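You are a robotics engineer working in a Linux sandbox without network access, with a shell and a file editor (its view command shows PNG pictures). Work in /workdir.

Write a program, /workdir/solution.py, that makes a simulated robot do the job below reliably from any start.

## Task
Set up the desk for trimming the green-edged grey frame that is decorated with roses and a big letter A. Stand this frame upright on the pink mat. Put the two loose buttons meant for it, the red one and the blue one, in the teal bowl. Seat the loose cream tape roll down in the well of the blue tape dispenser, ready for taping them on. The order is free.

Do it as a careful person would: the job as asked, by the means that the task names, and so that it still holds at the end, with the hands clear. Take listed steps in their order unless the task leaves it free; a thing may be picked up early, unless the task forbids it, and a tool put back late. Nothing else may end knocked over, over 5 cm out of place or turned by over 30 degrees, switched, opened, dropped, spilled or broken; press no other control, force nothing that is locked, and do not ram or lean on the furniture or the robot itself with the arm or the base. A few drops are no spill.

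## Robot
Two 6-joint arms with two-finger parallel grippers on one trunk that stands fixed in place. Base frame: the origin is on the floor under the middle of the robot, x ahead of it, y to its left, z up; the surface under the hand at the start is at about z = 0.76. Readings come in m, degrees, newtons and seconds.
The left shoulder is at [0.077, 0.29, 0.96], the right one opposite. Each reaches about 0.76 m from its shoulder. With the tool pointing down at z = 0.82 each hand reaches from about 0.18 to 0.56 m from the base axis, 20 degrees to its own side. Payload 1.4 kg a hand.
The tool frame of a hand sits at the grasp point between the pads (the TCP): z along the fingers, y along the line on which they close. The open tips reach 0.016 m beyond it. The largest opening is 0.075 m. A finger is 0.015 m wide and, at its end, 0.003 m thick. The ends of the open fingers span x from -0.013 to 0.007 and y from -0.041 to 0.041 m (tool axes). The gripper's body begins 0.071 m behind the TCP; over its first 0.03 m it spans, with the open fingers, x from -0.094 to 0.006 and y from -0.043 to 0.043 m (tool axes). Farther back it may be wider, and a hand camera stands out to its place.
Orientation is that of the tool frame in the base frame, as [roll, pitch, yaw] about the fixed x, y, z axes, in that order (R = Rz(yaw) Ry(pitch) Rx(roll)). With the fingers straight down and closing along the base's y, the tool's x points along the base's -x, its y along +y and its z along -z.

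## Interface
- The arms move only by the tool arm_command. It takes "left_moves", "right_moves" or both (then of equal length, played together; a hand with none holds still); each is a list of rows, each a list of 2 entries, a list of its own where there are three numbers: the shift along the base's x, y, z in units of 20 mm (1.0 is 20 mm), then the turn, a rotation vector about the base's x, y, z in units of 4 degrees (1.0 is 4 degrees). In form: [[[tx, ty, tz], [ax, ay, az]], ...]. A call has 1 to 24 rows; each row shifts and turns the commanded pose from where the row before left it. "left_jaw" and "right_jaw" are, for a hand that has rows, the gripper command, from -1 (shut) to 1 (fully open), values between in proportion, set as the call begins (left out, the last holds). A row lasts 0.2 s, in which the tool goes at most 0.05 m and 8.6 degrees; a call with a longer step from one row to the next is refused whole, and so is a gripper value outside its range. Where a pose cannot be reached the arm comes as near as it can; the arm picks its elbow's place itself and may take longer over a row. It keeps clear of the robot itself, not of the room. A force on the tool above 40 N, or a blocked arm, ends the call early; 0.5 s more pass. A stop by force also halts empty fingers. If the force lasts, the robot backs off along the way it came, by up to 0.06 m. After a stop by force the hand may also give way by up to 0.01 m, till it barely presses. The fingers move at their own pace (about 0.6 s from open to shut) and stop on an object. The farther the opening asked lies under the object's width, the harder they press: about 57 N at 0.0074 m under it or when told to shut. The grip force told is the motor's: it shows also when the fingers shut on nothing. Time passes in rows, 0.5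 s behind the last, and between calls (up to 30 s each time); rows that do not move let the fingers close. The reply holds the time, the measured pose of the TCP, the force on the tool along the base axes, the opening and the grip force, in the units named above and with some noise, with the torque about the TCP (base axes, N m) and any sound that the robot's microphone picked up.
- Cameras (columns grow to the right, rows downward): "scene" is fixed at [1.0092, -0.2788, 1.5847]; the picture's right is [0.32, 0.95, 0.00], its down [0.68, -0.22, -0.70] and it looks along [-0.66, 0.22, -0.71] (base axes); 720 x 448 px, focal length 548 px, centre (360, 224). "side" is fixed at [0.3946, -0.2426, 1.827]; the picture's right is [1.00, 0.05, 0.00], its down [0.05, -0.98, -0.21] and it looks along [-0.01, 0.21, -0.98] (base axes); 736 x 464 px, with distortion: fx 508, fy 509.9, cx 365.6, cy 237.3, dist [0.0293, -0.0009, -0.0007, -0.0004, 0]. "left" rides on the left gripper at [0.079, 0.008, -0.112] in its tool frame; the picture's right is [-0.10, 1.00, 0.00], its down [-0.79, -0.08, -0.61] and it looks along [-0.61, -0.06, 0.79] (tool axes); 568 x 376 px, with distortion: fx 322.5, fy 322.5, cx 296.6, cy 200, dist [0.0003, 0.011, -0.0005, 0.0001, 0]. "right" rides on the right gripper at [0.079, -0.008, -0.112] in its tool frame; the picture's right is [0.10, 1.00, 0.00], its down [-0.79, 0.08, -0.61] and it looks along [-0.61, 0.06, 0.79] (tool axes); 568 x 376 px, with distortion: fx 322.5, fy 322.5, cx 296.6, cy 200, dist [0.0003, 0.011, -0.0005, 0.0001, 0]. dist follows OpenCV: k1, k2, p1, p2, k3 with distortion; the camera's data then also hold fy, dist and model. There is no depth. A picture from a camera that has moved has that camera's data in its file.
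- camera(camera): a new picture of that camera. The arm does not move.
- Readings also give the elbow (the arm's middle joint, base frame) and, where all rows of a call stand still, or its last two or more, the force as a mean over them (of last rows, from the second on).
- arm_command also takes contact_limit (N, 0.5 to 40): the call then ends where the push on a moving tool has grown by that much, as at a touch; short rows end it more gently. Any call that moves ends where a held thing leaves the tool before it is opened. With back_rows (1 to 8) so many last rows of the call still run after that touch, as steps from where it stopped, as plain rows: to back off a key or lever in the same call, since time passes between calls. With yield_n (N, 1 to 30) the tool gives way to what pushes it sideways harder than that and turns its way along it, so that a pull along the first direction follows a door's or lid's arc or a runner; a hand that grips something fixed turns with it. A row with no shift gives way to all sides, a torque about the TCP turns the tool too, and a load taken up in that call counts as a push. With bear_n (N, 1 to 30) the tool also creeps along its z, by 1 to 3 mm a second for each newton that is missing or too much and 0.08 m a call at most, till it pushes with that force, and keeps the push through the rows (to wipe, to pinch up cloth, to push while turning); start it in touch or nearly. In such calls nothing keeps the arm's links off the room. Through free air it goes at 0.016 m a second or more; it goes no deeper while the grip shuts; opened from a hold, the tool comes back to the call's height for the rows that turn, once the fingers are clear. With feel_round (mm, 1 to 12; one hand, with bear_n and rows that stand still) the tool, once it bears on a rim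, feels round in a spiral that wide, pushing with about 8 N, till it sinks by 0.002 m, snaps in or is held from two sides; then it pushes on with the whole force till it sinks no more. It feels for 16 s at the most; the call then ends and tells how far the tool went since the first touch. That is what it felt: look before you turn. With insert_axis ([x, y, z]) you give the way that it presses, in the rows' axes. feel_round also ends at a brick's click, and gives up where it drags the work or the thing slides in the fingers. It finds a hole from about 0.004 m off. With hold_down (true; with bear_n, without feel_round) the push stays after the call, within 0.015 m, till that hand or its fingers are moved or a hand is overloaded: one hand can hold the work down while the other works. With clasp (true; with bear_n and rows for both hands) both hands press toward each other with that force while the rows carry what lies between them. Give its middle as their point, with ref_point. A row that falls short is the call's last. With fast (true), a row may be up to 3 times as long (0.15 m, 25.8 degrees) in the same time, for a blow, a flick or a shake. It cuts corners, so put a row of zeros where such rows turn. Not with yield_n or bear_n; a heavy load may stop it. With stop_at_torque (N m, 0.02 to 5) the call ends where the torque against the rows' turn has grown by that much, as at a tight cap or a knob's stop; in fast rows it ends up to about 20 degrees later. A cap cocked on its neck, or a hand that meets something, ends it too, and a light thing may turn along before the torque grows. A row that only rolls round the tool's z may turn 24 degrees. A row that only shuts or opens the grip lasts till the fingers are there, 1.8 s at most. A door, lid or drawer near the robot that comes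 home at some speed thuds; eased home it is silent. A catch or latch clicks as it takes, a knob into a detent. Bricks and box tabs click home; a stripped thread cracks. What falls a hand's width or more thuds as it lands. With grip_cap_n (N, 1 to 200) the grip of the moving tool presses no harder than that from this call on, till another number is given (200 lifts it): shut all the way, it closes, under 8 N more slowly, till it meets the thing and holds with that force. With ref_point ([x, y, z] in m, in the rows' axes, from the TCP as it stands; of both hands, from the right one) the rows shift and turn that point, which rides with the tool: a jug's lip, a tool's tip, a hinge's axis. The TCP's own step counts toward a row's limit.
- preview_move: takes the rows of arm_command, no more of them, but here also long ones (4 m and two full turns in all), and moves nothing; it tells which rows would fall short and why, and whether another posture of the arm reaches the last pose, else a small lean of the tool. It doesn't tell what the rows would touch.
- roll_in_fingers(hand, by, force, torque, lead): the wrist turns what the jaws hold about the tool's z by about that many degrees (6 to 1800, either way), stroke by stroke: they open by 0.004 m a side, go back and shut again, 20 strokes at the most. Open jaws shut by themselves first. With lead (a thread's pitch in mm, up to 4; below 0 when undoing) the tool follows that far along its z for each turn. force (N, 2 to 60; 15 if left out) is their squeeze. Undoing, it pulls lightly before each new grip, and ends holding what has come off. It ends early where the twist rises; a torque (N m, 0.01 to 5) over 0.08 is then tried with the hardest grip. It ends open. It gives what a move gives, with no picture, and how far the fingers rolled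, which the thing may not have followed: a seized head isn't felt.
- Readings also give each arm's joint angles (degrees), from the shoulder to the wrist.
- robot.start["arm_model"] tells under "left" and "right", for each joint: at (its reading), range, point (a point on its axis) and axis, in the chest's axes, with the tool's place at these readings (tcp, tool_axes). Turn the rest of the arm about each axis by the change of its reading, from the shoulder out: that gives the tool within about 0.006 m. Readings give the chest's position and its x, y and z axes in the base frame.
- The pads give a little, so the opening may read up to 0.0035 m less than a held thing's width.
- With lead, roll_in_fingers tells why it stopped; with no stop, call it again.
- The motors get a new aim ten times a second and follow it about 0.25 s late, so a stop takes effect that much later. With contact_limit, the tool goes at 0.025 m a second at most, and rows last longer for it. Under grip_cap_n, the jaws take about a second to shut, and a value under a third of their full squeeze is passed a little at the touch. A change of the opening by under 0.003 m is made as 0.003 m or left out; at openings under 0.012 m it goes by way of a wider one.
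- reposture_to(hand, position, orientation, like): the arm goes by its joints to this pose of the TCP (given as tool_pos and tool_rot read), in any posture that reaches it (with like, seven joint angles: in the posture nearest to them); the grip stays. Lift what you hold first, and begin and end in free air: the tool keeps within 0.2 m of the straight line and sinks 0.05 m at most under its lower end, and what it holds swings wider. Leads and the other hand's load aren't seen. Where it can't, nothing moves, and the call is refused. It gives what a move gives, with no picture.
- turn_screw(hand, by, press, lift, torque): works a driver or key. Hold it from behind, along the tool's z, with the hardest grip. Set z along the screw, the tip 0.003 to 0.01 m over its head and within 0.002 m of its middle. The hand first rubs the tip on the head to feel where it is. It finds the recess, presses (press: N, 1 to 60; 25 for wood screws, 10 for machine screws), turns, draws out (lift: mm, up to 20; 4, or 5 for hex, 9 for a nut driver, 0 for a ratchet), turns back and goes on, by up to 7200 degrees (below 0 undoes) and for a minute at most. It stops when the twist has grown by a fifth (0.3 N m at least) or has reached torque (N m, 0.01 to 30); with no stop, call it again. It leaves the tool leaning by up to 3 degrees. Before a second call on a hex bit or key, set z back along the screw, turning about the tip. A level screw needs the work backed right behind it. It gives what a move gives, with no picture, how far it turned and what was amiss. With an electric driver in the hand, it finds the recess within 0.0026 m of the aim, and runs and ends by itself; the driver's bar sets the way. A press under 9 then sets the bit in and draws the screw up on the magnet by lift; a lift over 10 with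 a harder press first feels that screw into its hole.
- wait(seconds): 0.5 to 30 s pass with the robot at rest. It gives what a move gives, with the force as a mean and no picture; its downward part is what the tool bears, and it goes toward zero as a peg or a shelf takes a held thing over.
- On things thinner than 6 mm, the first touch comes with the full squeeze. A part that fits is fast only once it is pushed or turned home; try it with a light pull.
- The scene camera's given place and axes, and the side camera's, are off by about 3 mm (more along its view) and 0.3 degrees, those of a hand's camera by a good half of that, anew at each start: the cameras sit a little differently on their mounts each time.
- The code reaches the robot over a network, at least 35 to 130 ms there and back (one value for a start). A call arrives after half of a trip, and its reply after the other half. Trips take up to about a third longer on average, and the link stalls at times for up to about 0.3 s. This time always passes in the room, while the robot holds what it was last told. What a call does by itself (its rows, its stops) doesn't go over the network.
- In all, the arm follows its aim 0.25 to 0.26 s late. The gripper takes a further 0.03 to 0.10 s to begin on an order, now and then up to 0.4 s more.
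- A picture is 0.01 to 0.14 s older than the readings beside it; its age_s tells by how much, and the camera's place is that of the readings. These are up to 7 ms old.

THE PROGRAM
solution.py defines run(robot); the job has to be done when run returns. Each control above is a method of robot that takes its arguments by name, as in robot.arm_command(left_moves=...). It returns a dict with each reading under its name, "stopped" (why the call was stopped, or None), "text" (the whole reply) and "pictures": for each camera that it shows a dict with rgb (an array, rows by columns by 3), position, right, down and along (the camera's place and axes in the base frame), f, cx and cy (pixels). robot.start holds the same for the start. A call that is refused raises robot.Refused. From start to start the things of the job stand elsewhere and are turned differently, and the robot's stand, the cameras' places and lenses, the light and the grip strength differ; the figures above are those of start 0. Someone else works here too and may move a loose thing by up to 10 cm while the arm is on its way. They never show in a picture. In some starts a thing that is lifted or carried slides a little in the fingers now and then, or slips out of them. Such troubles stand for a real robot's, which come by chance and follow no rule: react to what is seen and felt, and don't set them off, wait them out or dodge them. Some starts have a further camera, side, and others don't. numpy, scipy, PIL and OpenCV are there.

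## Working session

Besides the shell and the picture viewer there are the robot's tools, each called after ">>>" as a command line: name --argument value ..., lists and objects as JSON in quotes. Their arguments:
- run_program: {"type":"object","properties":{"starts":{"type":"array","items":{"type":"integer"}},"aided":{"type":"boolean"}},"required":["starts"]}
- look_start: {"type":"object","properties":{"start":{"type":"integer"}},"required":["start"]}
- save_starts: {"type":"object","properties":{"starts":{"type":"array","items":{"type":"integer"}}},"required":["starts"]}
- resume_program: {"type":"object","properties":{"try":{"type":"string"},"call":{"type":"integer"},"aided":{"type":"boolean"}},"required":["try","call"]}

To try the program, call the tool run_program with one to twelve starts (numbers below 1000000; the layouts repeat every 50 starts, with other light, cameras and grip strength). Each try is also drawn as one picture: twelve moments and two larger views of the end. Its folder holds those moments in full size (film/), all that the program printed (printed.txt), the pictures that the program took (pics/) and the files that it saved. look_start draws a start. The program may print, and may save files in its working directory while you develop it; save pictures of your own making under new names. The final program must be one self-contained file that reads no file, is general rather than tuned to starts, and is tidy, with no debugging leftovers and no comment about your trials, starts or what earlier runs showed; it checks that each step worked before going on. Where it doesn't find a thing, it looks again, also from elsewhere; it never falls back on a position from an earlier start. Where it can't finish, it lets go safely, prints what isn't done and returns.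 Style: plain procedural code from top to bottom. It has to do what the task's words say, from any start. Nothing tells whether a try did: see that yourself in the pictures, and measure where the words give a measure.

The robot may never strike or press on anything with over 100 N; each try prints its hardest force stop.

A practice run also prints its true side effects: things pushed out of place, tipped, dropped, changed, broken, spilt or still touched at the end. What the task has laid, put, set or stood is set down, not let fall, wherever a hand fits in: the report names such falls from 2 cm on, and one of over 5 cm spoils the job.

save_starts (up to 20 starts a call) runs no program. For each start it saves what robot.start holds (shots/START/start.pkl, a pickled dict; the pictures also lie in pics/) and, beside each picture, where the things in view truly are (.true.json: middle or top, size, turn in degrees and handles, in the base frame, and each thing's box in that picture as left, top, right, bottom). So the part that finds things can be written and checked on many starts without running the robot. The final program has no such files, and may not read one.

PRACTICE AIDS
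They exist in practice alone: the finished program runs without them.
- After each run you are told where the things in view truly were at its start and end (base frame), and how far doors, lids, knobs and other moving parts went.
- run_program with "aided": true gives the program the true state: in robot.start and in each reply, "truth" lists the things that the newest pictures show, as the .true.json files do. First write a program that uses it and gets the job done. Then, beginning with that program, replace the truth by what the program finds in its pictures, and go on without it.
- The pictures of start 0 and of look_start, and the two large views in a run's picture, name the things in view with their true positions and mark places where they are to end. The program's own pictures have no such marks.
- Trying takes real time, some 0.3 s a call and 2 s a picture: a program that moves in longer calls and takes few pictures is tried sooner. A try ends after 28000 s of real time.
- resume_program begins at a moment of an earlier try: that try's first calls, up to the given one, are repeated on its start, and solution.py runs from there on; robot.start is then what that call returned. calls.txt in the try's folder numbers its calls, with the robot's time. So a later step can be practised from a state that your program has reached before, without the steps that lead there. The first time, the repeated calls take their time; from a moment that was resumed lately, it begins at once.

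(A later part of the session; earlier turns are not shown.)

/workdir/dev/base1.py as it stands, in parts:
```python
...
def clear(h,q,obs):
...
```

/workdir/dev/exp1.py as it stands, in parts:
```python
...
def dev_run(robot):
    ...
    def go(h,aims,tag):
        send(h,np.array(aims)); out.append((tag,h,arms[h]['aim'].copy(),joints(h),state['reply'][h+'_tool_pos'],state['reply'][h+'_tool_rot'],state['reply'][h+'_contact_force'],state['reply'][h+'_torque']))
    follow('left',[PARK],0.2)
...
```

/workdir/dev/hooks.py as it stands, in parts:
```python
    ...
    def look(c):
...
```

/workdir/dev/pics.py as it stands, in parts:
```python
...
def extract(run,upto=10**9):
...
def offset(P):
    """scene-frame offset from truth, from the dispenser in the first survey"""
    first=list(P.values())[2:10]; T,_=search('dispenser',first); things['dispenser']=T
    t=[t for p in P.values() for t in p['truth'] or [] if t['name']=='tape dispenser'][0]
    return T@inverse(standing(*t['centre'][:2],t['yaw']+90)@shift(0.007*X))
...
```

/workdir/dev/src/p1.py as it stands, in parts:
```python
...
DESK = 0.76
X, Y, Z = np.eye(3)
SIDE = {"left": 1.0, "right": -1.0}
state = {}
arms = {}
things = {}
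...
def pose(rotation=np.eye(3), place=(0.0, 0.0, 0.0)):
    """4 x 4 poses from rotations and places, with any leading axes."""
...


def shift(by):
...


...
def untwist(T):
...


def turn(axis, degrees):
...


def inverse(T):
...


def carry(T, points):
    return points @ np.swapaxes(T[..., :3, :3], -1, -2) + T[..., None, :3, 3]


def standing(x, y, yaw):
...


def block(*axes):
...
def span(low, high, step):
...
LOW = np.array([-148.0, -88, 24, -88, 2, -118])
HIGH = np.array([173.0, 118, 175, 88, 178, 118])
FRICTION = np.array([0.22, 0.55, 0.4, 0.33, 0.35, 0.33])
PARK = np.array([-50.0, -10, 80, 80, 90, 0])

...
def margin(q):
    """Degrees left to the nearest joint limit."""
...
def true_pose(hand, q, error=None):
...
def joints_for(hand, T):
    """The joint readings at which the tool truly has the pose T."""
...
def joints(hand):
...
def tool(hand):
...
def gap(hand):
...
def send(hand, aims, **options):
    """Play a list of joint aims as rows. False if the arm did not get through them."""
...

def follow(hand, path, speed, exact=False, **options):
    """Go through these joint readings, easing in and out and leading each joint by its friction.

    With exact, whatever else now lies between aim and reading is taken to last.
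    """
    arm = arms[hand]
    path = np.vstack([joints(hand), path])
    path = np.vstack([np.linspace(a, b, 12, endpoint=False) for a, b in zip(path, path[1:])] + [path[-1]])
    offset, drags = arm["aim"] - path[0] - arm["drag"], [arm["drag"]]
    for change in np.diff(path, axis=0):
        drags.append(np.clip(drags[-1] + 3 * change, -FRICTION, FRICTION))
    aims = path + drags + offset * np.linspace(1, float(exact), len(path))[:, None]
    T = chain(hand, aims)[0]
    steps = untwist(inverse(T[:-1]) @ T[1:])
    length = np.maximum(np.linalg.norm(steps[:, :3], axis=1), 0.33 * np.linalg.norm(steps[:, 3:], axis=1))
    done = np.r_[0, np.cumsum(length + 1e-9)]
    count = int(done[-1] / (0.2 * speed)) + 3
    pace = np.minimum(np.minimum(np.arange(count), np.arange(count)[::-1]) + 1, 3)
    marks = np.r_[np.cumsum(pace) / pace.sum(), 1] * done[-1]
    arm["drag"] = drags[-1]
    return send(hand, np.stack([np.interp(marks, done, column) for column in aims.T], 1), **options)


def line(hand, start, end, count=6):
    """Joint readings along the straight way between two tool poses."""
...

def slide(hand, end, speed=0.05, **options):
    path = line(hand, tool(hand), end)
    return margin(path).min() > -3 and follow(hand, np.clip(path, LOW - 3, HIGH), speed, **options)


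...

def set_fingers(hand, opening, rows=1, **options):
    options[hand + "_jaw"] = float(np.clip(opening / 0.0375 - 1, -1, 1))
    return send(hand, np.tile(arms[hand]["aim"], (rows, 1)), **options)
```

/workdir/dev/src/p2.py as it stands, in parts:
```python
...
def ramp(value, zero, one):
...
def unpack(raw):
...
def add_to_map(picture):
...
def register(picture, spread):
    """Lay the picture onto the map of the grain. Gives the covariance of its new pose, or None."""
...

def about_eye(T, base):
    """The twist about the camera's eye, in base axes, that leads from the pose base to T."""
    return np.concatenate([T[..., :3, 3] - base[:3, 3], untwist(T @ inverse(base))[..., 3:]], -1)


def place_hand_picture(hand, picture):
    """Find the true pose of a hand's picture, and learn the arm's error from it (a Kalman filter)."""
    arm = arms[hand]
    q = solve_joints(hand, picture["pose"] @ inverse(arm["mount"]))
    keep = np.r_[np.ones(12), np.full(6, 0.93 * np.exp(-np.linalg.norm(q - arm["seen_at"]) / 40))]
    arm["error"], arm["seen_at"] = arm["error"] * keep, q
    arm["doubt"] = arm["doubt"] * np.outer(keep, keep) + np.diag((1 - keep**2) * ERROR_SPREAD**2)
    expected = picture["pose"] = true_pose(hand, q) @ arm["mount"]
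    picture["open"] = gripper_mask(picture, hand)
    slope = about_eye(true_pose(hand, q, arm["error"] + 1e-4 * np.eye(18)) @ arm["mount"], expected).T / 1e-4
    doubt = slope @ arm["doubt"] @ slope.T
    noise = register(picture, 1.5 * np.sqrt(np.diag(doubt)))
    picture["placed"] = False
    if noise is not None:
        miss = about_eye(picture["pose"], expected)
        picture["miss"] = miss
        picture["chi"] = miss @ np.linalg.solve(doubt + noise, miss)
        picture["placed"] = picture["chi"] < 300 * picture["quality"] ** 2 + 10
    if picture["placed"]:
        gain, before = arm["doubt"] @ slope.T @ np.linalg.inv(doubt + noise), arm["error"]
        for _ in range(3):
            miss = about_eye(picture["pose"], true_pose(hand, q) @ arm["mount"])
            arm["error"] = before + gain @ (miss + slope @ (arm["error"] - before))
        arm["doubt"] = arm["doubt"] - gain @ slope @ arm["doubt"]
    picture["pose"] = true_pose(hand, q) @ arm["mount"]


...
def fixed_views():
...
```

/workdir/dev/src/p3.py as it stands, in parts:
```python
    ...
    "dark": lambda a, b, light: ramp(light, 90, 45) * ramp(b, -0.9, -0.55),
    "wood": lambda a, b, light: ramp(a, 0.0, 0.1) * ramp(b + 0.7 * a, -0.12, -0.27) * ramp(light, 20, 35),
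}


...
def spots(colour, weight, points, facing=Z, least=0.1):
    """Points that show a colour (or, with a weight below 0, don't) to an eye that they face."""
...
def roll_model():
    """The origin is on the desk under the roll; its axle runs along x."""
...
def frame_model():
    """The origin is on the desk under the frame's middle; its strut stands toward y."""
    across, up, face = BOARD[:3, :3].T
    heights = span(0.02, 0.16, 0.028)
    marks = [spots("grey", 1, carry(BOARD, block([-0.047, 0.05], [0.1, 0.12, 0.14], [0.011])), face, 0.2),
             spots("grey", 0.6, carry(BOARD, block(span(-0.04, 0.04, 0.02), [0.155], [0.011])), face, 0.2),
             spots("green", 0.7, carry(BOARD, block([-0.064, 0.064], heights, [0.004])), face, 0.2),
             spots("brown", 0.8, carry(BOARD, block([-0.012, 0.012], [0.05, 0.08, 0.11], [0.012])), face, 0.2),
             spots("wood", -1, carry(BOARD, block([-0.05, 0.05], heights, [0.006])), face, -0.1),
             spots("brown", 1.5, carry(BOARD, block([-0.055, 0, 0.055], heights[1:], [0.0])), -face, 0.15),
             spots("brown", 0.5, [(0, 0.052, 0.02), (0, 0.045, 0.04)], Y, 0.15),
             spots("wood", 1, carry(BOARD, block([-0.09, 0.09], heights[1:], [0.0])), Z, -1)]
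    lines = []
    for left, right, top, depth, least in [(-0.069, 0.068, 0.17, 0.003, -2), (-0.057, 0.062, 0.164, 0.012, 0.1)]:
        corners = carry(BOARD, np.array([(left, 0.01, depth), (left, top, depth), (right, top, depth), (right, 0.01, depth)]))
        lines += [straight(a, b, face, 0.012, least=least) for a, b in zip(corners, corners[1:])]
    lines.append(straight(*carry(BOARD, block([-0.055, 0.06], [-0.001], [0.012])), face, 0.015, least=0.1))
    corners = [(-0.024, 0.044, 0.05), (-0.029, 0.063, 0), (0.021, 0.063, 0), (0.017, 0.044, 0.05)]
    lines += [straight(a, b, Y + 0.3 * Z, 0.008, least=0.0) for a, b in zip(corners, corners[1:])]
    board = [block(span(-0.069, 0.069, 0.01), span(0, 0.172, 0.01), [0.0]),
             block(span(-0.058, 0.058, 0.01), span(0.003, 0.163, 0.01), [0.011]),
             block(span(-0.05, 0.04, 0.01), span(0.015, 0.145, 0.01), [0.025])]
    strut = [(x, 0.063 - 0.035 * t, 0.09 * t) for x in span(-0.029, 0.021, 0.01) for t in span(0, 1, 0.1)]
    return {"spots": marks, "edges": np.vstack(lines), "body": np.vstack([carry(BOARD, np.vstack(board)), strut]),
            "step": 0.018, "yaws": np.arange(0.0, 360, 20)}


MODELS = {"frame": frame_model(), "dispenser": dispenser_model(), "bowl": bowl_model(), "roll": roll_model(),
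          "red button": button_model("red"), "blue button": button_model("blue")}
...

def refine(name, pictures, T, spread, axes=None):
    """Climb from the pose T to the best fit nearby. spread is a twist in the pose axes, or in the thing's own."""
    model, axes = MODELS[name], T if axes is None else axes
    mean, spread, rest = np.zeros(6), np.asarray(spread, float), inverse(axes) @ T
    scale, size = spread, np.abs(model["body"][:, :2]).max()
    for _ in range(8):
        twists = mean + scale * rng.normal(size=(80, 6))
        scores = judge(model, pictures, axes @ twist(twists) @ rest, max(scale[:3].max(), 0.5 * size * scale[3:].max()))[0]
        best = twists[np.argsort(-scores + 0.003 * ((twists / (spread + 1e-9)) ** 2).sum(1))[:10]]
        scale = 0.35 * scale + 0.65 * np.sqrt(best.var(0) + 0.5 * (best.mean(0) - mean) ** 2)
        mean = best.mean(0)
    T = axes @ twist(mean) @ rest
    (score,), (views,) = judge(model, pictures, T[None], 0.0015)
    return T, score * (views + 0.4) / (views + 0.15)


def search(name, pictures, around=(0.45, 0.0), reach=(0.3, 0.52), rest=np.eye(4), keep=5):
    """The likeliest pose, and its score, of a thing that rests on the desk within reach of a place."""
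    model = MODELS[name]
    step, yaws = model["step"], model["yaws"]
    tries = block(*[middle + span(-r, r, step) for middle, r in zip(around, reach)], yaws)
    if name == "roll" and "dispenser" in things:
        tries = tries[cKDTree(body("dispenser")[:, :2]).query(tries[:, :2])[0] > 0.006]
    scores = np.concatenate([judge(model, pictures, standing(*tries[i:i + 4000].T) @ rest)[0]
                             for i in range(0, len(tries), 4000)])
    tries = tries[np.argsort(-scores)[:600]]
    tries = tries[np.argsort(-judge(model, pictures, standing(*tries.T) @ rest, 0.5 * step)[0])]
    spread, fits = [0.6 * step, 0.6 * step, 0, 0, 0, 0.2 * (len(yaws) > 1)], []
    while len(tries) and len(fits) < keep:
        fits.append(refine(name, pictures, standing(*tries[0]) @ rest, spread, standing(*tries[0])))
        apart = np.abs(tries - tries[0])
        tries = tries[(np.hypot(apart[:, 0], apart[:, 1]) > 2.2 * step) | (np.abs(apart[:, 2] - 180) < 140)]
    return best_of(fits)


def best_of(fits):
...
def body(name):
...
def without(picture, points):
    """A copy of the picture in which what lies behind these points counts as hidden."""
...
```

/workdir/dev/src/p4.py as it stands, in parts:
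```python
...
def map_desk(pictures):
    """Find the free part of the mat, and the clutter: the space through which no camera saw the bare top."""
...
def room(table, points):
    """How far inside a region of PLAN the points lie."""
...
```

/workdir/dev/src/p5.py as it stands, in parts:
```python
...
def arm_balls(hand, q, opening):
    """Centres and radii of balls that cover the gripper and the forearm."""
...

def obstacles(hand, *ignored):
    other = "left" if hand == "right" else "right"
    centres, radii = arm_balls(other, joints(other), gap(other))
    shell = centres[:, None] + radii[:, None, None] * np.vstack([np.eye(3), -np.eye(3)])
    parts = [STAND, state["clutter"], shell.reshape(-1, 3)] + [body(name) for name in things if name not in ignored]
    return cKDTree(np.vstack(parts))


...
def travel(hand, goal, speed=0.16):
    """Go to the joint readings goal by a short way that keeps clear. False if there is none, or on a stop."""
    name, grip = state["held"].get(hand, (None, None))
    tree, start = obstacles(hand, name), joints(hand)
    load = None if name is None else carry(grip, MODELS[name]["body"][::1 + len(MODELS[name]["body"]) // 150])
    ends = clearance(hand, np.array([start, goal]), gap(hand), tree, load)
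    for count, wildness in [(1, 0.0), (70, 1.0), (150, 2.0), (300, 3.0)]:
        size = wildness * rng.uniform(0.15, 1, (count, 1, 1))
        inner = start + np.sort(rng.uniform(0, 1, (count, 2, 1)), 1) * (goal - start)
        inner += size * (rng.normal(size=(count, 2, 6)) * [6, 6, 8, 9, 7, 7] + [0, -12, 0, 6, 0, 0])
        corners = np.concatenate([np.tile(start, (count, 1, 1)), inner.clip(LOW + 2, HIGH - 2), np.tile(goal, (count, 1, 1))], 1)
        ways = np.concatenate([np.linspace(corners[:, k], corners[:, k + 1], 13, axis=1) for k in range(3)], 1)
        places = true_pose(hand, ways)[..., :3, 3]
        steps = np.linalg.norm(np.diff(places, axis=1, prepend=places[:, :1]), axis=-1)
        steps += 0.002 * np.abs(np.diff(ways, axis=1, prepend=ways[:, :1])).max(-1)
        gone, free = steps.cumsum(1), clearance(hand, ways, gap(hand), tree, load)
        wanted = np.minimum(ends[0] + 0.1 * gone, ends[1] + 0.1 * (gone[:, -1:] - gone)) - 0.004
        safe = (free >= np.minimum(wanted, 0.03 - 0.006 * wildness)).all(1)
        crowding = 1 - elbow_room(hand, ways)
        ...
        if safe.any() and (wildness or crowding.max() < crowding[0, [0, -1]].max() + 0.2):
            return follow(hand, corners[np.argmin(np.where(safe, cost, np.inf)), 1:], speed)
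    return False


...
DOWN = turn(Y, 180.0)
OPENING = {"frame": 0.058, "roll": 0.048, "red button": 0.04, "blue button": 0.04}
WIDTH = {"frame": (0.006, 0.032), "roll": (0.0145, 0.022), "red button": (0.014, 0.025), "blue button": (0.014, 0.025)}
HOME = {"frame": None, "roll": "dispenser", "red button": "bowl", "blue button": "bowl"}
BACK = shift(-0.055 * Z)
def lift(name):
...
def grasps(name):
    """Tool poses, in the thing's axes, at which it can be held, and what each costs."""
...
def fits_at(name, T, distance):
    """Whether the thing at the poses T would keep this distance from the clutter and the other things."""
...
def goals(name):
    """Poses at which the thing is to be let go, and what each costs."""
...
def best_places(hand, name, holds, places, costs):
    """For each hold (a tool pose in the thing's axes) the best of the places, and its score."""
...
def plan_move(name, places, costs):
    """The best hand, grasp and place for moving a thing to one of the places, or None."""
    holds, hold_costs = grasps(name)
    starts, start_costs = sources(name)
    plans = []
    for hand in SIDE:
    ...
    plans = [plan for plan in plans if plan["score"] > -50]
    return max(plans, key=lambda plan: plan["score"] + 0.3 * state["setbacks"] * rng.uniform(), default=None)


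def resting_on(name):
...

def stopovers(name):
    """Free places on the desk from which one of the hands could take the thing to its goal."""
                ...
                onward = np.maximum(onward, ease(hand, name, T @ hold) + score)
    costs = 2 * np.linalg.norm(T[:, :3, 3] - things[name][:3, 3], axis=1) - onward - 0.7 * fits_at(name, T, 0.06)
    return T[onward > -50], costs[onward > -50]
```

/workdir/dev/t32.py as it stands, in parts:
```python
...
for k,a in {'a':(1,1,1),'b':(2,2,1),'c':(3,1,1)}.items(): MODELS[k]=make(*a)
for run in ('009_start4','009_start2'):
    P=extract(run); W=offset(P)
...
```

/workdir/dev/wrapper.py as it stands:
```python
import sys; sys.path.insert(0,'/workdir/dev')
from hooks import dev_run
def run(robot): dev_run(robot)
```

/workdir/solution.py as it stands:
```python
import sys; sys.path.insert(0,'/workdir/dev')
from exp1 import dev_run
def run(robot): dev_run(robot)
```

```bash
cd /workdir/dev; cp -r src src_v1; python3 - <<'E'
import re
def sub(f,a,b,n=1):
    s=open(f'src/{f}.py').read(); assert a in s,(f,a); open(f'src/{f}.py','w').write(s.replace(a,b) if n==0 else s.replace(a,b,n))
# p1: friction, trim, sink
sub('p1','FRICTION = np.array([0.22, 0.55, 0.4, 0.33, 0.35, 0.33])\n','')
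sub('p1','''def follow(hand, path, speed, exact=False, **options):''','''def friction(q):
    """Degrees by which the joints trail their aims; the shoulder trails more as it reaches out."""
    return np.array([0.2, 0.48 + 0.007 * max(q[1], 0), 0.33, 0.33, 0.35, 0.3])


def follow(hand, path, speed, exact=False):''')
sub('p1','''    for change in np.diff(path, axis=0):
        drags.append(np.clip(drags[-1] + 3 * change, -FRICTION, FRICTION))''','''    for q, change in zip(path, np.diff(path, axis=0)):
        drags.append(np.clip(drags[-1] + 3 * change, -friction(q), friction(q)))''')
sub('p1','for column in aims.T], 1), **options)','for column in aims.T], 1))')
s=open('src/p1.py').read()
a=s.index('def slide('); b=s.index('def set_fingers')
s=s[:a]+'''def slide(hand, end, speed=0.05, exact=True):
    path = line(hand, tool(hand), end)
    return margin(path).min() > -3 and follow(hand, np.clip(path, LOW - 3, HIGH), speed, exact)


def trim(hand, goal, tolerance):
    """Correct the tool's pose. A small miss across the desk is left to the wrist, which sticks least."""
    for _ in range(6):
        q, T = joints(hand), tool(hand)
        miss = difference(goal, T)
        if np.linalg.norm(miss * [1, 1, 1, 0.08, 0.08, 0.12]) > tolerance + 0.0045:
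            moved = slide(hand, goal)
        elif np.hypot(*miss[:2]) > tolerance:
            wrist = np.eye(6)[3:5]
            slope = (true_pose(hand, q + wrist) - T)[:, :3, 3] * [1, 1, 0.3]
            moved = follow(hand, [q + (miss[:3] * [1, 1, 0.3]) @ np.linalg.pinv(slope) @ wrist], 0.05, exact=True)
        else:
            break
        if not moved:
            break
    return np.linalg.norm(difference(goal, tool(hand))[:3]) < tolerance + 0.006


def sink(hand, goal, beyond=0.0):
    """Lower the tool in short steps to the goal's place, and up to beyond further, till it bears on something.

    Gives the height over the goal at which it ends.
    """
    lowest, lag = goal[2, 3] - beyond, 0.0
    for _ in range(12):
        T = tool(hand)
        height = max(T[2, 3] - 0.01, lowest)
        if T[2, 3] < lowest + 0.0015 or not slide(hand, pose(T[:3, :3], np.r_[goal[:2, 3], height]), 0.04):
            break
        lag += tool(hand)[2, 3] - height
        if lag > 0.012 or (lag > 0.003 and state["reply"][hand + "_contact_force"][2] > 3.8):
            break
    return tool(hand)[2, 3] - goal[2, 3]


'''+s[b:]
s=s.replace('''def carry(T, points):''','''def difference(T, base):
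    """The shift and the rotation vector, in base axes, that lead from the pose base to T."""
    return np.concatenate([T[..., :3, 3] - base[:3, 3], untwist(T @ inverse(base))[..., 3:]], -1)


def carry(T, points):''')
open('src/p1.py','w').write(s)
s=open('src/p2.py').read()
a=s.index('def about_eye'); b=s.index('def place_hand_picture')
s=(s[:a]+s[b:]).replace('about_eye','difference'); open('src/p2.py','w').write(s)
# p3
sub('p3','''    "wood": lambda a, b, light: ramp(a, 0.0, 0.1) * ramp(b + 0.7 * a, -0.12, -0.27) * ramp(light, 20, 35),
''','''    "wood": lambda a, b, light: ramp(a, 0.0, 0.1) * ramp(b + 0.7 * a, -0.12, -0.27) * ramp(light, 20, 35),
    "ground": lambda *hue: np.maximum(COLOURS["wood"](*hue), COLOURS["pink"](*hue)),
''')
sub('p3','spots("wood", -1, carry(BOARD','spots("ground", -1, carry(BOARD')
sub('p3','spots("wood", 1, carry(BOARD','spots("ground", 1, carry(BOARD')
sub('p3','''MODELS = {"frame"''','''def upper_part(model, floor):
    marks = [(colour, weight, points[points[:, 2] > floor], normals[points[:, 2] > floor], least)
             for colour, weight, points, normals, least in model["spots"] if points[:, 2].max() > floor]
    return dict(model, spots=marks, edges=model["edges"][model["edges"][:, 2] > floor])


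SEATED_ROLL = upper_part(roll_model(), WALL_TOP - SEAT + ROLL_RADIUS + 0.001)
MODELS = {"frame"''')
sub('p3','''def refine(name, pictures, T, spread, axes=None):''','''def refine(model, pictures, T, spread, axes=None):''')
sub('p3','''    model, axes = MODELS[name], T if axes is None else axes
''','''    axes = T if axes is None else axes
''')
sub('p3','''def search(name, pictures, around=(0.45, 0.0), reach=(0.3, 0.52), rest=np.eye(4), keep=5):
    """The likeliest pose, and its score, of a thing that rests on the desk within reach of a place."""
    model = MODELS[name]
''','''def search(model, pictures, around, reach, taken=np.zeros((0, 3)), rest=np.eye(4), keep=3):
    """The likeliest pose, and its score, of a thing that rests within reach of a place, but not on the taken points."""
''')
sub('p3','''    if name == "roll" and "dispenser" in things:
        tries = tries[cKDTree(body("dispenser")[:, :2]).query(tries[:, :2])[0] > 0.006]
''','''    tries = tries[cKDTree(taken[:, :2]).query(tries[:, :2])[0] > 0.009]
    if not len(tries):
        return standing(*around, 0.0), 0.0
''')
sub('p3','fits.append(refine(name,','fits.append(refine(model,')
# p5
sub('p5','''def obstacles(hand, *ignored):
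    other = "left" if hand == "right" else "right"
    centres, radii = arm_balls(other, joints(other), gap(other))''','''def obstacles(hand, *ignored, other_at=PARK):
    centres, radii = arm_balls(OTHER[hand], other_at, 0.075)''')
sub('p5','tree, start = obstacles(hand, name), joints(hand)','tree, start = obstacles(hand, name, other_at=joints(OTHER[hand])), joints(hand)')
sub('p5','''            return follow(hand, corners[np.argmin(np.where(safe, cost, np.inf)), 1:], speed)
''','''            arrived = follow(hand, corners[np.argmin(np.where(safe, cost, np.inf)), 1:], speed)
            if np.abs(arms[hand]["aim"] - arms[hand]["drag"] - joints(hand)).max() > 1.5:
                arms[hand]["aim"] = joints(hand) + arms[hand]["drag"]
            return arrived
''')
sub('p1','SIDE = {"left": 1.0, "right": -1.0}\n','SIDE = {"left": 1.0, "right": -1.0}\nOTHER = {"left": "right", "right": "left"}\n')
E
cat > t33.py <<'E'
from pics import *
for run in ('009_start4','009_start2'):
    P=extract(run); I=list(P)
    things['dispenser'],_=search(MODELS['dispenser'],[P[i] for i in I[2:10]],(0.47,0),(0.1,0.1))
    seat=things['dispenser']@turn(Z,90.)@shift(-ROLL_RADIUS*Z)
    def test(ps):
        a=refine(SEATED_ROLL,ps,seat@shift(SEAT*Z),[0.001,0.001,0.001,0,0,0.01]); b=[refine(MODELS['roll'],ps,seat@shift(h*Z),[0.001,0.003,0.003,0,0,0.02]) for h in (0.05,0.058)]
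        return [(round(s,2),round((T[2,3]-DESK+ROLL_RADIUS)*1e3)) for T,s in [a]+b]
    print('empty survey',test([P[i] for i in I[2:10]]), 'single',[test([P[i]])[0][0] for i in I[:11]])
    k=[i for i in I if P[i]['camera'] in SIDE and 0.035<P[i]['gap']<0.037][0]; j=I.index(k)
    print('after',test([P[i] for i in I[j:j+3]]),[test([P[i]]) for i in I[j:j+3]])
    print('last',test([P[i] for i in I[-8:]]))
    print('frame',search(MODELS['frame'],[P[i] for i in I[-8:]],(0.53,0),(0.36,0.52),keep=5))
E
time python3 t33.py
```

```text
empty survey [(np.float64(0.59), 33), (np.float64(0.43), 52), (np.float64(0.45), 62)] single [np.float64(0.84), np.float64(0.46), np.float64(0.0), np.float64(0.59), np.float64(0.75), np.float64(1.14), np.float64(0.78), np.float64(1.25), np.float64(0.84), np.float64(0.47), np.float64(0.0)]
after [(np.float64(1.61), 36), (np.float64(0.76), 38), (np.float64(0.7), 40)] [[(np.float64(1.84), 36), (np.float64(1.02), 42), (np.float64(1.02), 41)], [(np.float64(1.47), 35), (np.float64(0.58), 43), (np.float64(0.57), 45)], [(np.float64(1.44), 36), (np.float64(0.58), 50), (np.float64(0.58), 53)]]
last [(np.float64(1.57), 33), (np.float64(0.71), 42), (np.float64(0.7), 42)]
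frame (array([[ 1.   ,  0.016,  0.   ,  0.663],
       [-0.016,  1.   ,  0.   , -0.018],
       [ 0.   ,  0.   ,  1.   ,  0.76 ],
       [ 0.   ,  0.   ,  0.   ,  1.   ]]), np.float64(1.4868322310214137))
empty survey [(np.float64(0.63), 35), (np.float64(0.45), 52), (np.float64(0.49), 63)] single [np.float64(0.84), np.float64(0.87), np.float64(0.0), np.float64(0.6), np.float64(0.0), np.float64(0.0), np.float64(0.71), np.float64(0.0), np.float64(0.83), np.float64(0.9), np.float64(0.73)]
after [(np.float64(1.79), 33), (np.float64(0.8), 43), (np.float64(0.78), 44)] [[(np.float64(1.87), 37), (np.float64(1.09), 50), (np.float64(1.09), 52)], [(np.float64(1.54), 34), (np.float64(0.59), 43), (np.float64(0.37), 59)], [(np.float64(0.0), 37), (np.float64(0.35), 49), (np.float64(0.35), 57)]]
last [(np.float64(1.75), 33), (np.float64(0.81), 50), (np.float64(0.81), 51)]
frame (array([[ 0.168, -0.986,  0.   ,  0.639],
       [ 0.986,  0.168,  0.   ,  0.027],
       [ 0.   ,  0.   ,  1.   ,  0.76 ],
       [ 0.   ,  0.   ,  0.   ,  1.   ]]), np.float64(1.423700584846858))
real	0m10.869s
user	0m10.339s
sys	0m0.504s
```

```bash
cd /workdir/dev; cat > src/p6.py <<'E'
# ---------------------------------------------------------------- keeping track of the things

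SURVEY = np.array([[-24.0, -10, 97, 75, 56, 108], [42, 10, 72, 82, 100, 30], [36, -28, 109, 74, 117, -96]])
LIKELY, SURE = 0.85, 1.1


def note(*words):
    pass


def fit_here(name, pictures):
    return refine(MODELS[name], pictures, things[name], [0.004, 0.004, 0, 0, 0, 0.05 * (len(MODELS[name]["yaws"]) > 1)])


def fit_on_desk(name, pictures, around, reach):
    taken = np.vstack([state["clutter"]] + [body(other) for other in things if other != name])
    return search(MODELS[name], pictures, around, reach, taken[taken[:, 2] < DESK + 0.024], keep=3 if reach[0] < 0.2 else 6)


def fit_at_home(name, pictures):
    """The best fit of a button in the bowl, or of the roll seated in the dispenser or caught higher up in it."""
    if name != "roll":
        return search(MODELS[name], pictures, things["bowl"][:2, 3], (0.024, 0.024), rest=shift(0.007 * Z))
    under = things["dispenser"] @ turn(Z, 90.0) @ shift(-ROLL_RADIUS * Z)
    caught, score = refine(MODELS["roll"], pictures, under @ shift(0.057 * Z), [0.001, 0.004, 0.002, 0, 0, 0.02])
    return best_of([refine(SEATED_ROLL, pictures, under @ shift(SEAT * Z), [0.001, 0.001, 0.0005, 0, 0, 0.01]),
                    (caught, score + 0.2)])


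def done(name):
    if name not in things or HOME[name] not in [None, *things]:
        return False
    T = things[name]
    if name == "frame":
        return "mat" in state and T[2, 2] > 0.95 and room(state["mat"], carry(T, FEET * 0.9)).min() > 0
    place = carry(inverse(things[HOME[name]]) @ T, np.array([ROLL_RADIUS * Z]))[0]
    if name == "roll":
        return np.hypot(*place[:2]) < 0.006 and place[2] < SEAT + 0.008
    return np.hypot(*place[:2]) < 0.036


def put_away(name):
    return HOME.get(name) is not None and done(name)


def find(name, pictures):
    """Look for a thing all over the desk, at its goal and at its last place. Forget it if it is nowhere."""
    fits = [fit_on_desk(name, pictures, *([(0.53, 0.0), (0.36, 0.52)] if state["mapped"] else [(0.47, 0.0), (0.32, 0.52)]))]
    if HOME.get(name) in things:
        T, score = fit_at_home(name, pictures)
        fits.append((T, score + (0.35 if done(name) else -0.3)))
    if name in things and not put_away(name):
        T, score = fit_here(name, pictures)
        fits.append((T, score + 0.2))
    things[name], score = best_of(fits)
    note("find", name, things[name], [fit[1] for fit in fits])
    if score < SURE:
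        del things[name]


def refit(name, pictures, close=True):
    """Follow a thing with new pictures. False if they show it neither at its place nor near it.

    Unless they are close views, they only tell whether someone has moved it.
    """
    here = there = fit_here(name, pictures)
    if here[1] < (1.45 if close else SURE):
        there = fit_on_desk(name, pictures, things[name][:2, 3], (0.125, 0.125))
    moved = there[1] > max(SURE, here[1] + (0.15 if close else 0.4))
    if close or moved or here[1] < SURE:
        note("refit", name, (there if moved else here)[0], [here[1], there[1]], moved)
    if moved or (close and here[1] > LIKELY):
        things[name] = (there if moved else here)[0]
    return moved or here[1] > LIKELY


def moved_since(before):
    return any(np.abs(carry(before[name], MODELS[name]["body"]) - body(name)).max() > 0.015 for name in before if name in things)


def watch(fixed, *busy):
    """Check with the fixed cameras' pictures whether the things at rest are where they were."""
    for name in things:
        if name not in busy and not put_away(name) and not resting_on(name):
            refit(name, fixed, close=False)


def park(hand):
    return np.abs(joints(hand) - PARK).max() < 3 or travel(hand, PARK, 0.2)


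def map_grain():
    """Take the scene camera's view of the desk as the map, and lay the side camera's onto it."""
    scene = look("scene")
    state["fixed"]["scene"] = scene["pose"]
    add_to_map(scene)
    if "side" in state["robot"].start["pictures"]:
        side = look("side")
        if register(side, np.array([0.006] * 3 + [0.01] * 3)) is not None:
            state["fixed"]["side"] = side["pose"]
            add_to_map(side)


def survey(wander=0.0):
    """Look the desk over with all cameras, and find everything anew."""
    first, pictures = not state["fixed"], []
    for hand in SIDE:
        park(hand)
    if first:
        map_grain()
        for hand in SIDE:
            pictures.append(unpack(state["robot"].start["pictures"][hand]))
            place_hand_picture(hand, pictures[-1])
    for hand in SIDE:
        for q in SURVEY + wander * rng.normal(size=SURVEY.shape) * [12, 4, 4, 2, 8, 15]:
            if travel(hand, q.clip(LOW + 4, HIGH - 4), 0.2):
                pictures.append(look(hand))
        park(hand)
    pictures = [picture for picture in pictures if picture["placed"]]
    for picture in pictures if first else ():
        add_to_map(picture)
    pictures += fixed_views()
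    if not state["mapped"]:
        state["clutter"] = state["clutter"][:0]
    for name in MODELS:
        find(name, pictures)
    if things and not state["mapped"]:
        state["mapped"] = map_desk(pictures) and len(things) == len(MODELS)


# ---------------------------------------------------------------- taking and placing

def holding(hand):
    return hand in state["held"] and WIDTH[state["held"][hand][0]][0] < gap(hand) < WIDTH[state["held"][hand][0]][1]


def close_view(hand):
    """A picture from the hand once the arm has come to rest, which takes longer when it is stretched."""
    send(hand, np.tile(arms[hand]["aim"], (5 if joints(hand)[2] < 50 else 1, 1)))
    return look(hand)


def approach(plan):
    """Bring the open fingers round the thing. False if the plan no longer holds."""
    name, hand, before = plan["name"], plan["hand"], dict(things)

    def target():
        return things[name] @ plan["skew"] @ plan["hold"]

    def as_planned(fixed):
        if not refit(name, [close_view(hand)] + (fixed if name == "frame" else [])):
            del things[name]
        return name in things and not moved_since(before)

    set_fingers(hand, OPENING[name])
    if not travel(hand, joints_for(hand, target() @ BACK)):
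        return False
    fixed = fixed_views()
    watch(fixed, name)
    if not as_planned(fixed):
        return False
    hover = shift(0.009 * ("button" in name) * Z)
    if not (slide(hand, hover @ target() @ shift(-0.028 * Z), exact=False) and slide(hand, hover @ target(), 0.04)):
        return False
    if not as_planned(fixed_views() if name == "frame" else []):
        return False
    if "button" not in name:
        return trim(hand, target(), 0.003 if name == "frame" else 0.002)
    for _ in range(3):
        trim(hand, hover @ target(), 0.0015)
        height = sink(hand, target(), 0.005)
        miss = (inverse(target()) @ tool(hand))[:3, 3]
        note("down", height, miss)
        if height < 0.0035 and abs(miss[0]) < 0.004:
            return True
    return False


def regauge(hand, pictures, spread):
    """Measure how the thing sits in the fingers. spread is a twist in base axes about the fingers."""
    name, grip = state["held"][hand]
    T = pictures[0]["pose"] @ inverse(arms[hand]["mount"])
    fit, score = refine(MODELS[name], pictures, T @ grip, spread, shift(T[:3, 3]))
    note("regauge", name, fit, [score], difference(fit @ inverse(grip), T))
    if score > 0.7:
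        state["held"][hand] = name, inverse(T) @ fit
    return score > 0.7


def take(plan):
    name, hand = plan["name"], plan["hand"]
    if not approach(plan):
        return False
    set_fingers(hand, 0.0, 2, grip_cap_n=200)
    grip = inverse(tool(hand)) @ things[name] @ plan["skew"]
    state["held"][hand] = name, shift(-(grip @ plan["hold"])[1, 3] * Y) @ grip
    note("took", name, hand)
    if name == "roll" and holding(hand) and np.abs(untwist(plan["skew"])).max() > 0.01:
        regauge(hand, [close_view(hand)], [0.003, 0.003, 0.0005, 0.01, 0.01, 0.01])
    return holding(hand) and slide(hand, lift(name) @ tool(hand), 0.06) and holding(hand)


def tool_for(hand, place):
    return place @ inverse(state["held"][hand][1])


def new_place(plan, places, costs):
    """Give the plan the best of the places for the thing as it is held now. False if none will do."""
    if not len(places):
        return False
    hold = inverse(state["held"][plan["hand"]][1])
    (plan["place"],), (score,) = best_places(plan["hand"], plan["name"], hold[None], places, costs)
    return score > -50


def bring(plan):
    """Carry the held thing over its place, choosing a new one if things were moved meanwhile. Gives views from there."""
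    name, hand = plan["name"], plan["hand"]
    home = HOME[name] if plan["final"] else None
    for _ in range(3):
        before = {other: things[other] for other in things if other != name}
        over = lift(name) @ plan["place"]
        ways = [joints_for(hand, T) for T in (tool_for(hand, over), over @ plan["hold"])]
        if not any(margin(q) > -1 and travel(hand, q, 0.13) for q in ways) or not holding(hand):
            return None
        pictures = [close_view(hand)] + fixed_views()
        held = carry(tool(hand) @ state["held"][hand][1], MODELS[name]["body"])
        unhidden = [without(picture, held) for picture in pictures]
        watch(unhidden[1:], name, home)
        if home and not refit(home, unhidden[:1] if home == "dispenser" else unhidden):
            if not refit(home, unhidden[1:], close=False) or not moved_since(before):
                del things[home]
                return None
        if not moved_since(before):
            if home:
                plan["place"] = things[home] @ inverse(before[home]) @ plan["place"]
            return pictures
        if not new_place(plan, *(goals(name) if plan["final"] else free_places(name))):
            return None
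    return None


def back_off(hand):
    for away in (tool(hand) @ BACK, tool(hand) @ shift(-0.035 * Z), shift(0.04 * Z) @ tool(hand)):
        if margin(line(hand, tool(hand), away)).min() > -3:
            return slide(hand, away, exact=False)
    return False


def let_go(hand, opening):
    """Open the fingers and draw them back along their length."""
    name, grip = state["held"].pop(hand)
    things[name] = tool(hand) @ grip
    set_fingers(hand, opening, 2)
    back_off(hand)


def set_down(plan):
    """Stand the held thing on the desk or the mat."""
    name, hand = plan["name"], plan["hand"]
    pictures = bring(plan)
    if not pictures:
        return False
    if "button" not in name:
        regauge(hand, pictures if name == "frame" else pictures[:1], [0.002, 0.002, 0.004] + [0.04 if name == "frame" else 0.01] * 3)
    place = plan["place"]
    trim(hand, tool_for(hand, shift(0.014 * Z) @ place), 0.003)
    height = sink(hand, tool_for(hand, place), 0.004)
    note("down", height)
    if not holding(hand) or height > 0.016:
        return False
    let_go(hand, OPENING[name])
    T = things[name]
    things[name] = shift((place[2, 3] - DESK) * Z) @ standing(T[0, 3], T[1, 3], np.degrees(np.arctan2(T[1, 0], T[0, 0])))
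    if not refit(name, [close_view(hand)] + fixed_views()):
        del things[name]
    return name in things


def drop_in_bowl(plan):
    name, hand = plan["name"], plan["hand"]
    if not bring(plan):
        return False
    trim(hand, tool_for(hand, shift(0.035 * Z) @ plan["place"]), 0.003)
    height = sink(hand, tool_for(hand, plan["place"]))
    note("down", height)
    if not holding(hand) or height > 0.012:
        return False
    let_go(hand, gap(hand) + 0.011)
    things[name], score = fit_at_home(name, [close_view(hand)] + fixed_views())
    note("in bowl", name, things[name], [score])
    if score < LIKELY:
        del things[name]
    return name in things


def axle(hand):
    """Where the middle of the held roll lies in the dispenser's axes."""
    return carry(inverse(things["dispenser"]) @ tool(hand) @ state["held"][hand][1], np.array([ROLL_RADIUS * Z]))[0]


def seat_roll(plan):
    """Lower the roll into the well till its axle is in the slots, feeling for them along the walls."""
    hand = plan["hand"]

    def at(height, along=0.0):
        inside = inverse(things["dispenser"]) @ plan["place"]
        return tool_for(hand, things["dispenser"] @ shift([along, 0, height - 0.045]) @ inside)

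    for _ in range(3):
        pictures = bring(plan)
        if not pictures:
            return False
        regauge(hand, pictures[:1], [0.001, 0.001, 0.003, 0.01, 0.01, 0.01])
        trim(hand, at(0.086), 0.001)
        note("over", axle(hand))
        if sink(hand, at(0.064)) < 0.005:
            close_view(hand)
            tips = carry(tool(hand), block([-0.005, 0.007], [0.0], [0.016]))[:, 2].min() - DESK
            depth = max(SEAT, axle(hand)[2] - (tips - WALL_TOP) + 0.001)
            for along in (0.0, 0.003, -0.003):
                trim(hand, at(0.063, along), 0.001)
                note("near", axle(hand))
                sink(hand, at(depth, along))
                note("down", axle(hand), depth)
                if not holding(hand):
                    return False
                if axle(hand)[2] < WALL_TOP - 0.001:
                    let_go(hand, 0.036)
                    things["roll"], score = fit_at_home("roll", [close_view(hand)] + fixed_views())
                    note("seated", "roll", things["roll"], [score])
                    if score < SURE:
                        del things["roll"]
                    return done("roll")
                slide(hand, at(0.063, along), exact=False)
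        note("blocked", axle(hand))
        slide(hand, at(0.095), exact=False)
    return False


def free_hand(plan):
    """After a setback: set down what the hand still holds, open it and draw it back."""
    name, hand = plan["name"], plan["hand"]
    plan = dict(plan, final=False)
    for _ in range(2):
        if holding(hand):
            things[name] = tool(hand) @ state["held"][hand][1]
            if new_place(plan, *free_places(name)):
                set_down(plan)
    if holding(hand):
        held = carry(tool(hand) @ state["held"][hand][1], MODELS[name]["body"])
        sink(hand, shift((DESK - held[:, 2].min()) * Z) @ tool(hand))
    if hand in state["held"]:
        let_go(hand, OPENING[name])
        del things[name]
    elif tool(hand)[2, 3] < DESK + 0.2:
        back_off(hand)


# ---------------------------------------------------------------- the job

JOBS = {"roll": "the tape roll is not seated in the dispenser", "frame": "the frame does not stand on the mat",
        "red button": "the red button is not in the bowl", "blue button": "the blue button is not in the bowl"}


def next_plan(names):
    """An easy move of one of the things to its goal, else the best move there is, perhaps to a stopover."""
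    plans = []
    for name in names:
        plan = plan_move(name, *goals(name))
        if plan and plan["score"] > 5:
            return dict(plan, final=True)
        plans += [dict(plan, final=True)] if plan else []
    for name in names:
        plan = plan_move(name, *stopovers(name))
        plans += [dict(plan, final=False, score=plan["score"] / 2 - 1 - state["stopovers"].count(name))] if plan else []
    return max(plans, key=lambda plan: plan["score"], default=None)


def carry_out(plan):
    if not park(OTHER[plan["hand"]]) or not take(plan):
        return False
    if not plan["final"]:
        state["stopovers"].append(plan["name"])
    if plan["name"] == "frame" or not plan["final"]:
        return set_down(plan)
    return seat_roll(plan) if plan["name"] == "roll" else drop_in_bowl(plan)


def begin(robot):
    things.clear()
    state.clear()
    state.update(robot=robot, reply=robot.start, fixed={}, held={}, setbacks=0, stopovers=[], mapped=False,
                 clutter=np.zeros((0, 3)), aside=np.ones(PLAN.shape[:2]))
    state["map"], state["weight"] = np.zeros((2,) + GRID.shape[:2], np.float32)
    for hand in SIDE:
        read = pose(Rotation.from_euler("xyz", robot.start[hand + "_tool_rot"], degrees=True).as_matrix(),
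                    robot.start[hand + "_tool_pos"])
        arms[hand] = {"aim": joints(hand), "drag": np.zeros(6), "seen_at": joints(hand), "error": np.zeros(18),
                      "doubt": np.diag(ERROR_SPREAD**2),
                      "mount": inverse(read) @ unpack(robot.start["pictures"][hand])["pose"]}


def run(robot):
    begin(robot)
    surveys = 0
    for _ in range(30):
        open_jobs = [name for name in JOBS if not done(name)]
        plan = None
        if len(things) == len(MODELS) or surveys > 1:
            plan = next_plan([name for name in open_jobs if name in things and HOME[name] in [None, *things] and "mat" in state])
        if plan:
            note("plan", plan)
            surveys = 0
            if not carry_out(plan):
                note("setback")
                state["setbacks"] += 1
                free_hand(plan)
        elif surveys < (3 if open_jobs else 1):
            survey(wander=float(surveys > 0))
            surveys += 1
        else:
            break
    for hand in SIDE:
        park(hand)
    left = [JOBS[name] for name in JOBS if not done(name)]
    print("Not done: " + "; ".join(left) + "." if left else "Done.")
E
python3 - <<'E'
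s=open('/workdir/dev/src/p5.py').read()
a=s.index('def stopovers'); b=s.index('    holds, hold_costs = grasps(name)\n    places, costs = goals(name)')
s=s[:a]+'''def free_places(name):
    """Poses on the bare desk at which the thing could be set down, and what each costs."""
    T = standing(*block(span(0.265, 0.615, 0.035), span(-0.32, 0.36, 0.04), span(0, 330, 30)).T)
    T = T[(room(state["desk"], T[:, :3, 3]) > 0.08) & (room(state["mat"], T[:, :3, 3]) == 0)]
    T = T[fits_at(name, T, 0.03)]
    return T, 2 * np.linalg.norm(T[:, :3, 3] - things[name][:3, 3], axis=1) - 0.7 * fits_at(name, T, 0.06)


def stopovers(name):
    """Free places from which one of the hands could take the thing to its goal."""
    T, free_costs = free_places(name)
'''+s[b:]
s=s.replace('''    costs = 2 * np.linalg.norm(T[:, :3, 3] - things[name][:3, 3], axis=1) - onward - 0.7 * fits_at(name, T, 0.06)
    return T[onward > -50], costs[onward > -50]''','''    return T[onward > -50], (free_costs - onward)[onward > -50]''')
open('/workdir/dev/src/p5.py','w').write(s)
E
cp wrapper.py ../solution.py; cat t23.py t24.py
```

```text
from lib import *; import common as C
load_parts(globals(),['p1','p2','p3','p4','p5','p6'])
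import types
from ev import truths
for s in map(int,sys.argv[1:]):
    d=C.load(s); begin(types.SimpleNamespace(start=d)); state['reply']=dict(d)
    for h in SIDE: state['reply'][h+'_joint angles']=np.insert(PARK,2,0)
    V=pickle.load(open(f'/workdir/tmp/views{s}.pkl','rb')); things.update(truths(C.truth(s))); map_desk(list(V.values())); out=f'{s:2d}'; t=time.time()
    A,o=C.deskframe(s); lever=cKDTree(np.linspace([0.045,-0.35,0.17],[0.19,-0.35,0.08],20)@A.T+o)
    for n in ('roll','frame','red button','blue button'):
        p=plan_move(n,*goals(n)); tag=''
        if p is None:
            p=plan_move(n,*stopovers(n))
            if p: things[n]=p['place']; tag=p['hand'][0]+'>'; p=plan_move(n,*goals(n))
        if p is None: out+=f' | {n[:4]} NONE {tag}'; continue
        tl=[np.degrees(np.arccos(-(T@p['hold'])[2,2])) for T in (things[n],p['place'])]
        out+=f" | {tag}{p['hand'][0]} {p['score']:.1f} t{tl[0]:.0f},{tl[1]:.0f}"
        if n=='frame': out+=f" e{room(state['mat'],carry(p['place'],FEET)).min()*1e3:.0f} k{np.degrees(untwist(p['skew'])[5]):.0f}"
        if 'blue' in n: c,r=arm_balls(p['hand'],joints_for(p['hand'],stations(n,p['place']@p['hold'])),0.035); out+=f" lever {(lever.query(c)[0]-r).min()*1e3-8:.0f}"
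        things[n]=p['place']
    print(out,f'{time.time()-t:.0f}s')
from ev import *
import types
def setup(s):
    d=C.load(s); begin(types.SimpleNamespace(start=d)); state['reply']=dict(d)
    for h in SIDE: state['reply'][h+'_joint angles']=np.insert(PARK,2,0)
    V=pickle.load(open(f'/workdir/tmp/views{s}.pkl','rb')); things.update(truths(C.truth(s))); map_desk(list(V.values())); return V
if __name__=='__main__':
  ims=[]
  for s,n in ((23,'red button'),(33,'roll'),(36,'frame'),(15,'frame')):
    V=setup(s); ims.append(V['side']['rgb']); print(s,{k:(v[:2,3].round(3).tolist(),round(np.degrees(untwist(v)[5]))) for k,v in things.items()})
    H,_=grasps(n); P,c=goals(n)
    for h in SIDE:
        T=sources(n)[0][:,None]@H; e=ease(h,n,T); q=joints_for(h,stations(n,T[e>-50]))
        print(h,'src reach',(e>-50).sum(),'clear',np.sort(clearance(h,q,OPENING[n],obstacles(h,n),touching=True).min(-1))[::-1][:6]*1e3, 'best margins',margin(joints_for(h,stations(n,T))).max((0,1)))
        T=P[:,None]@H; e=ease(h,n,T); q=joints_for(h,stations(n,T[e>-50][:3000]))
        print(h,'dst reach',(e>-50).sum(),'clear',np.sort(clearance(h,q,0.033,obstacles(h,n,'dispenser' if n=='roll' else None),touching=True).min(-1))[::-1][:6]*1e3)
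  C.sheet(ims,2,'/workdir/tmp/s.png')
```

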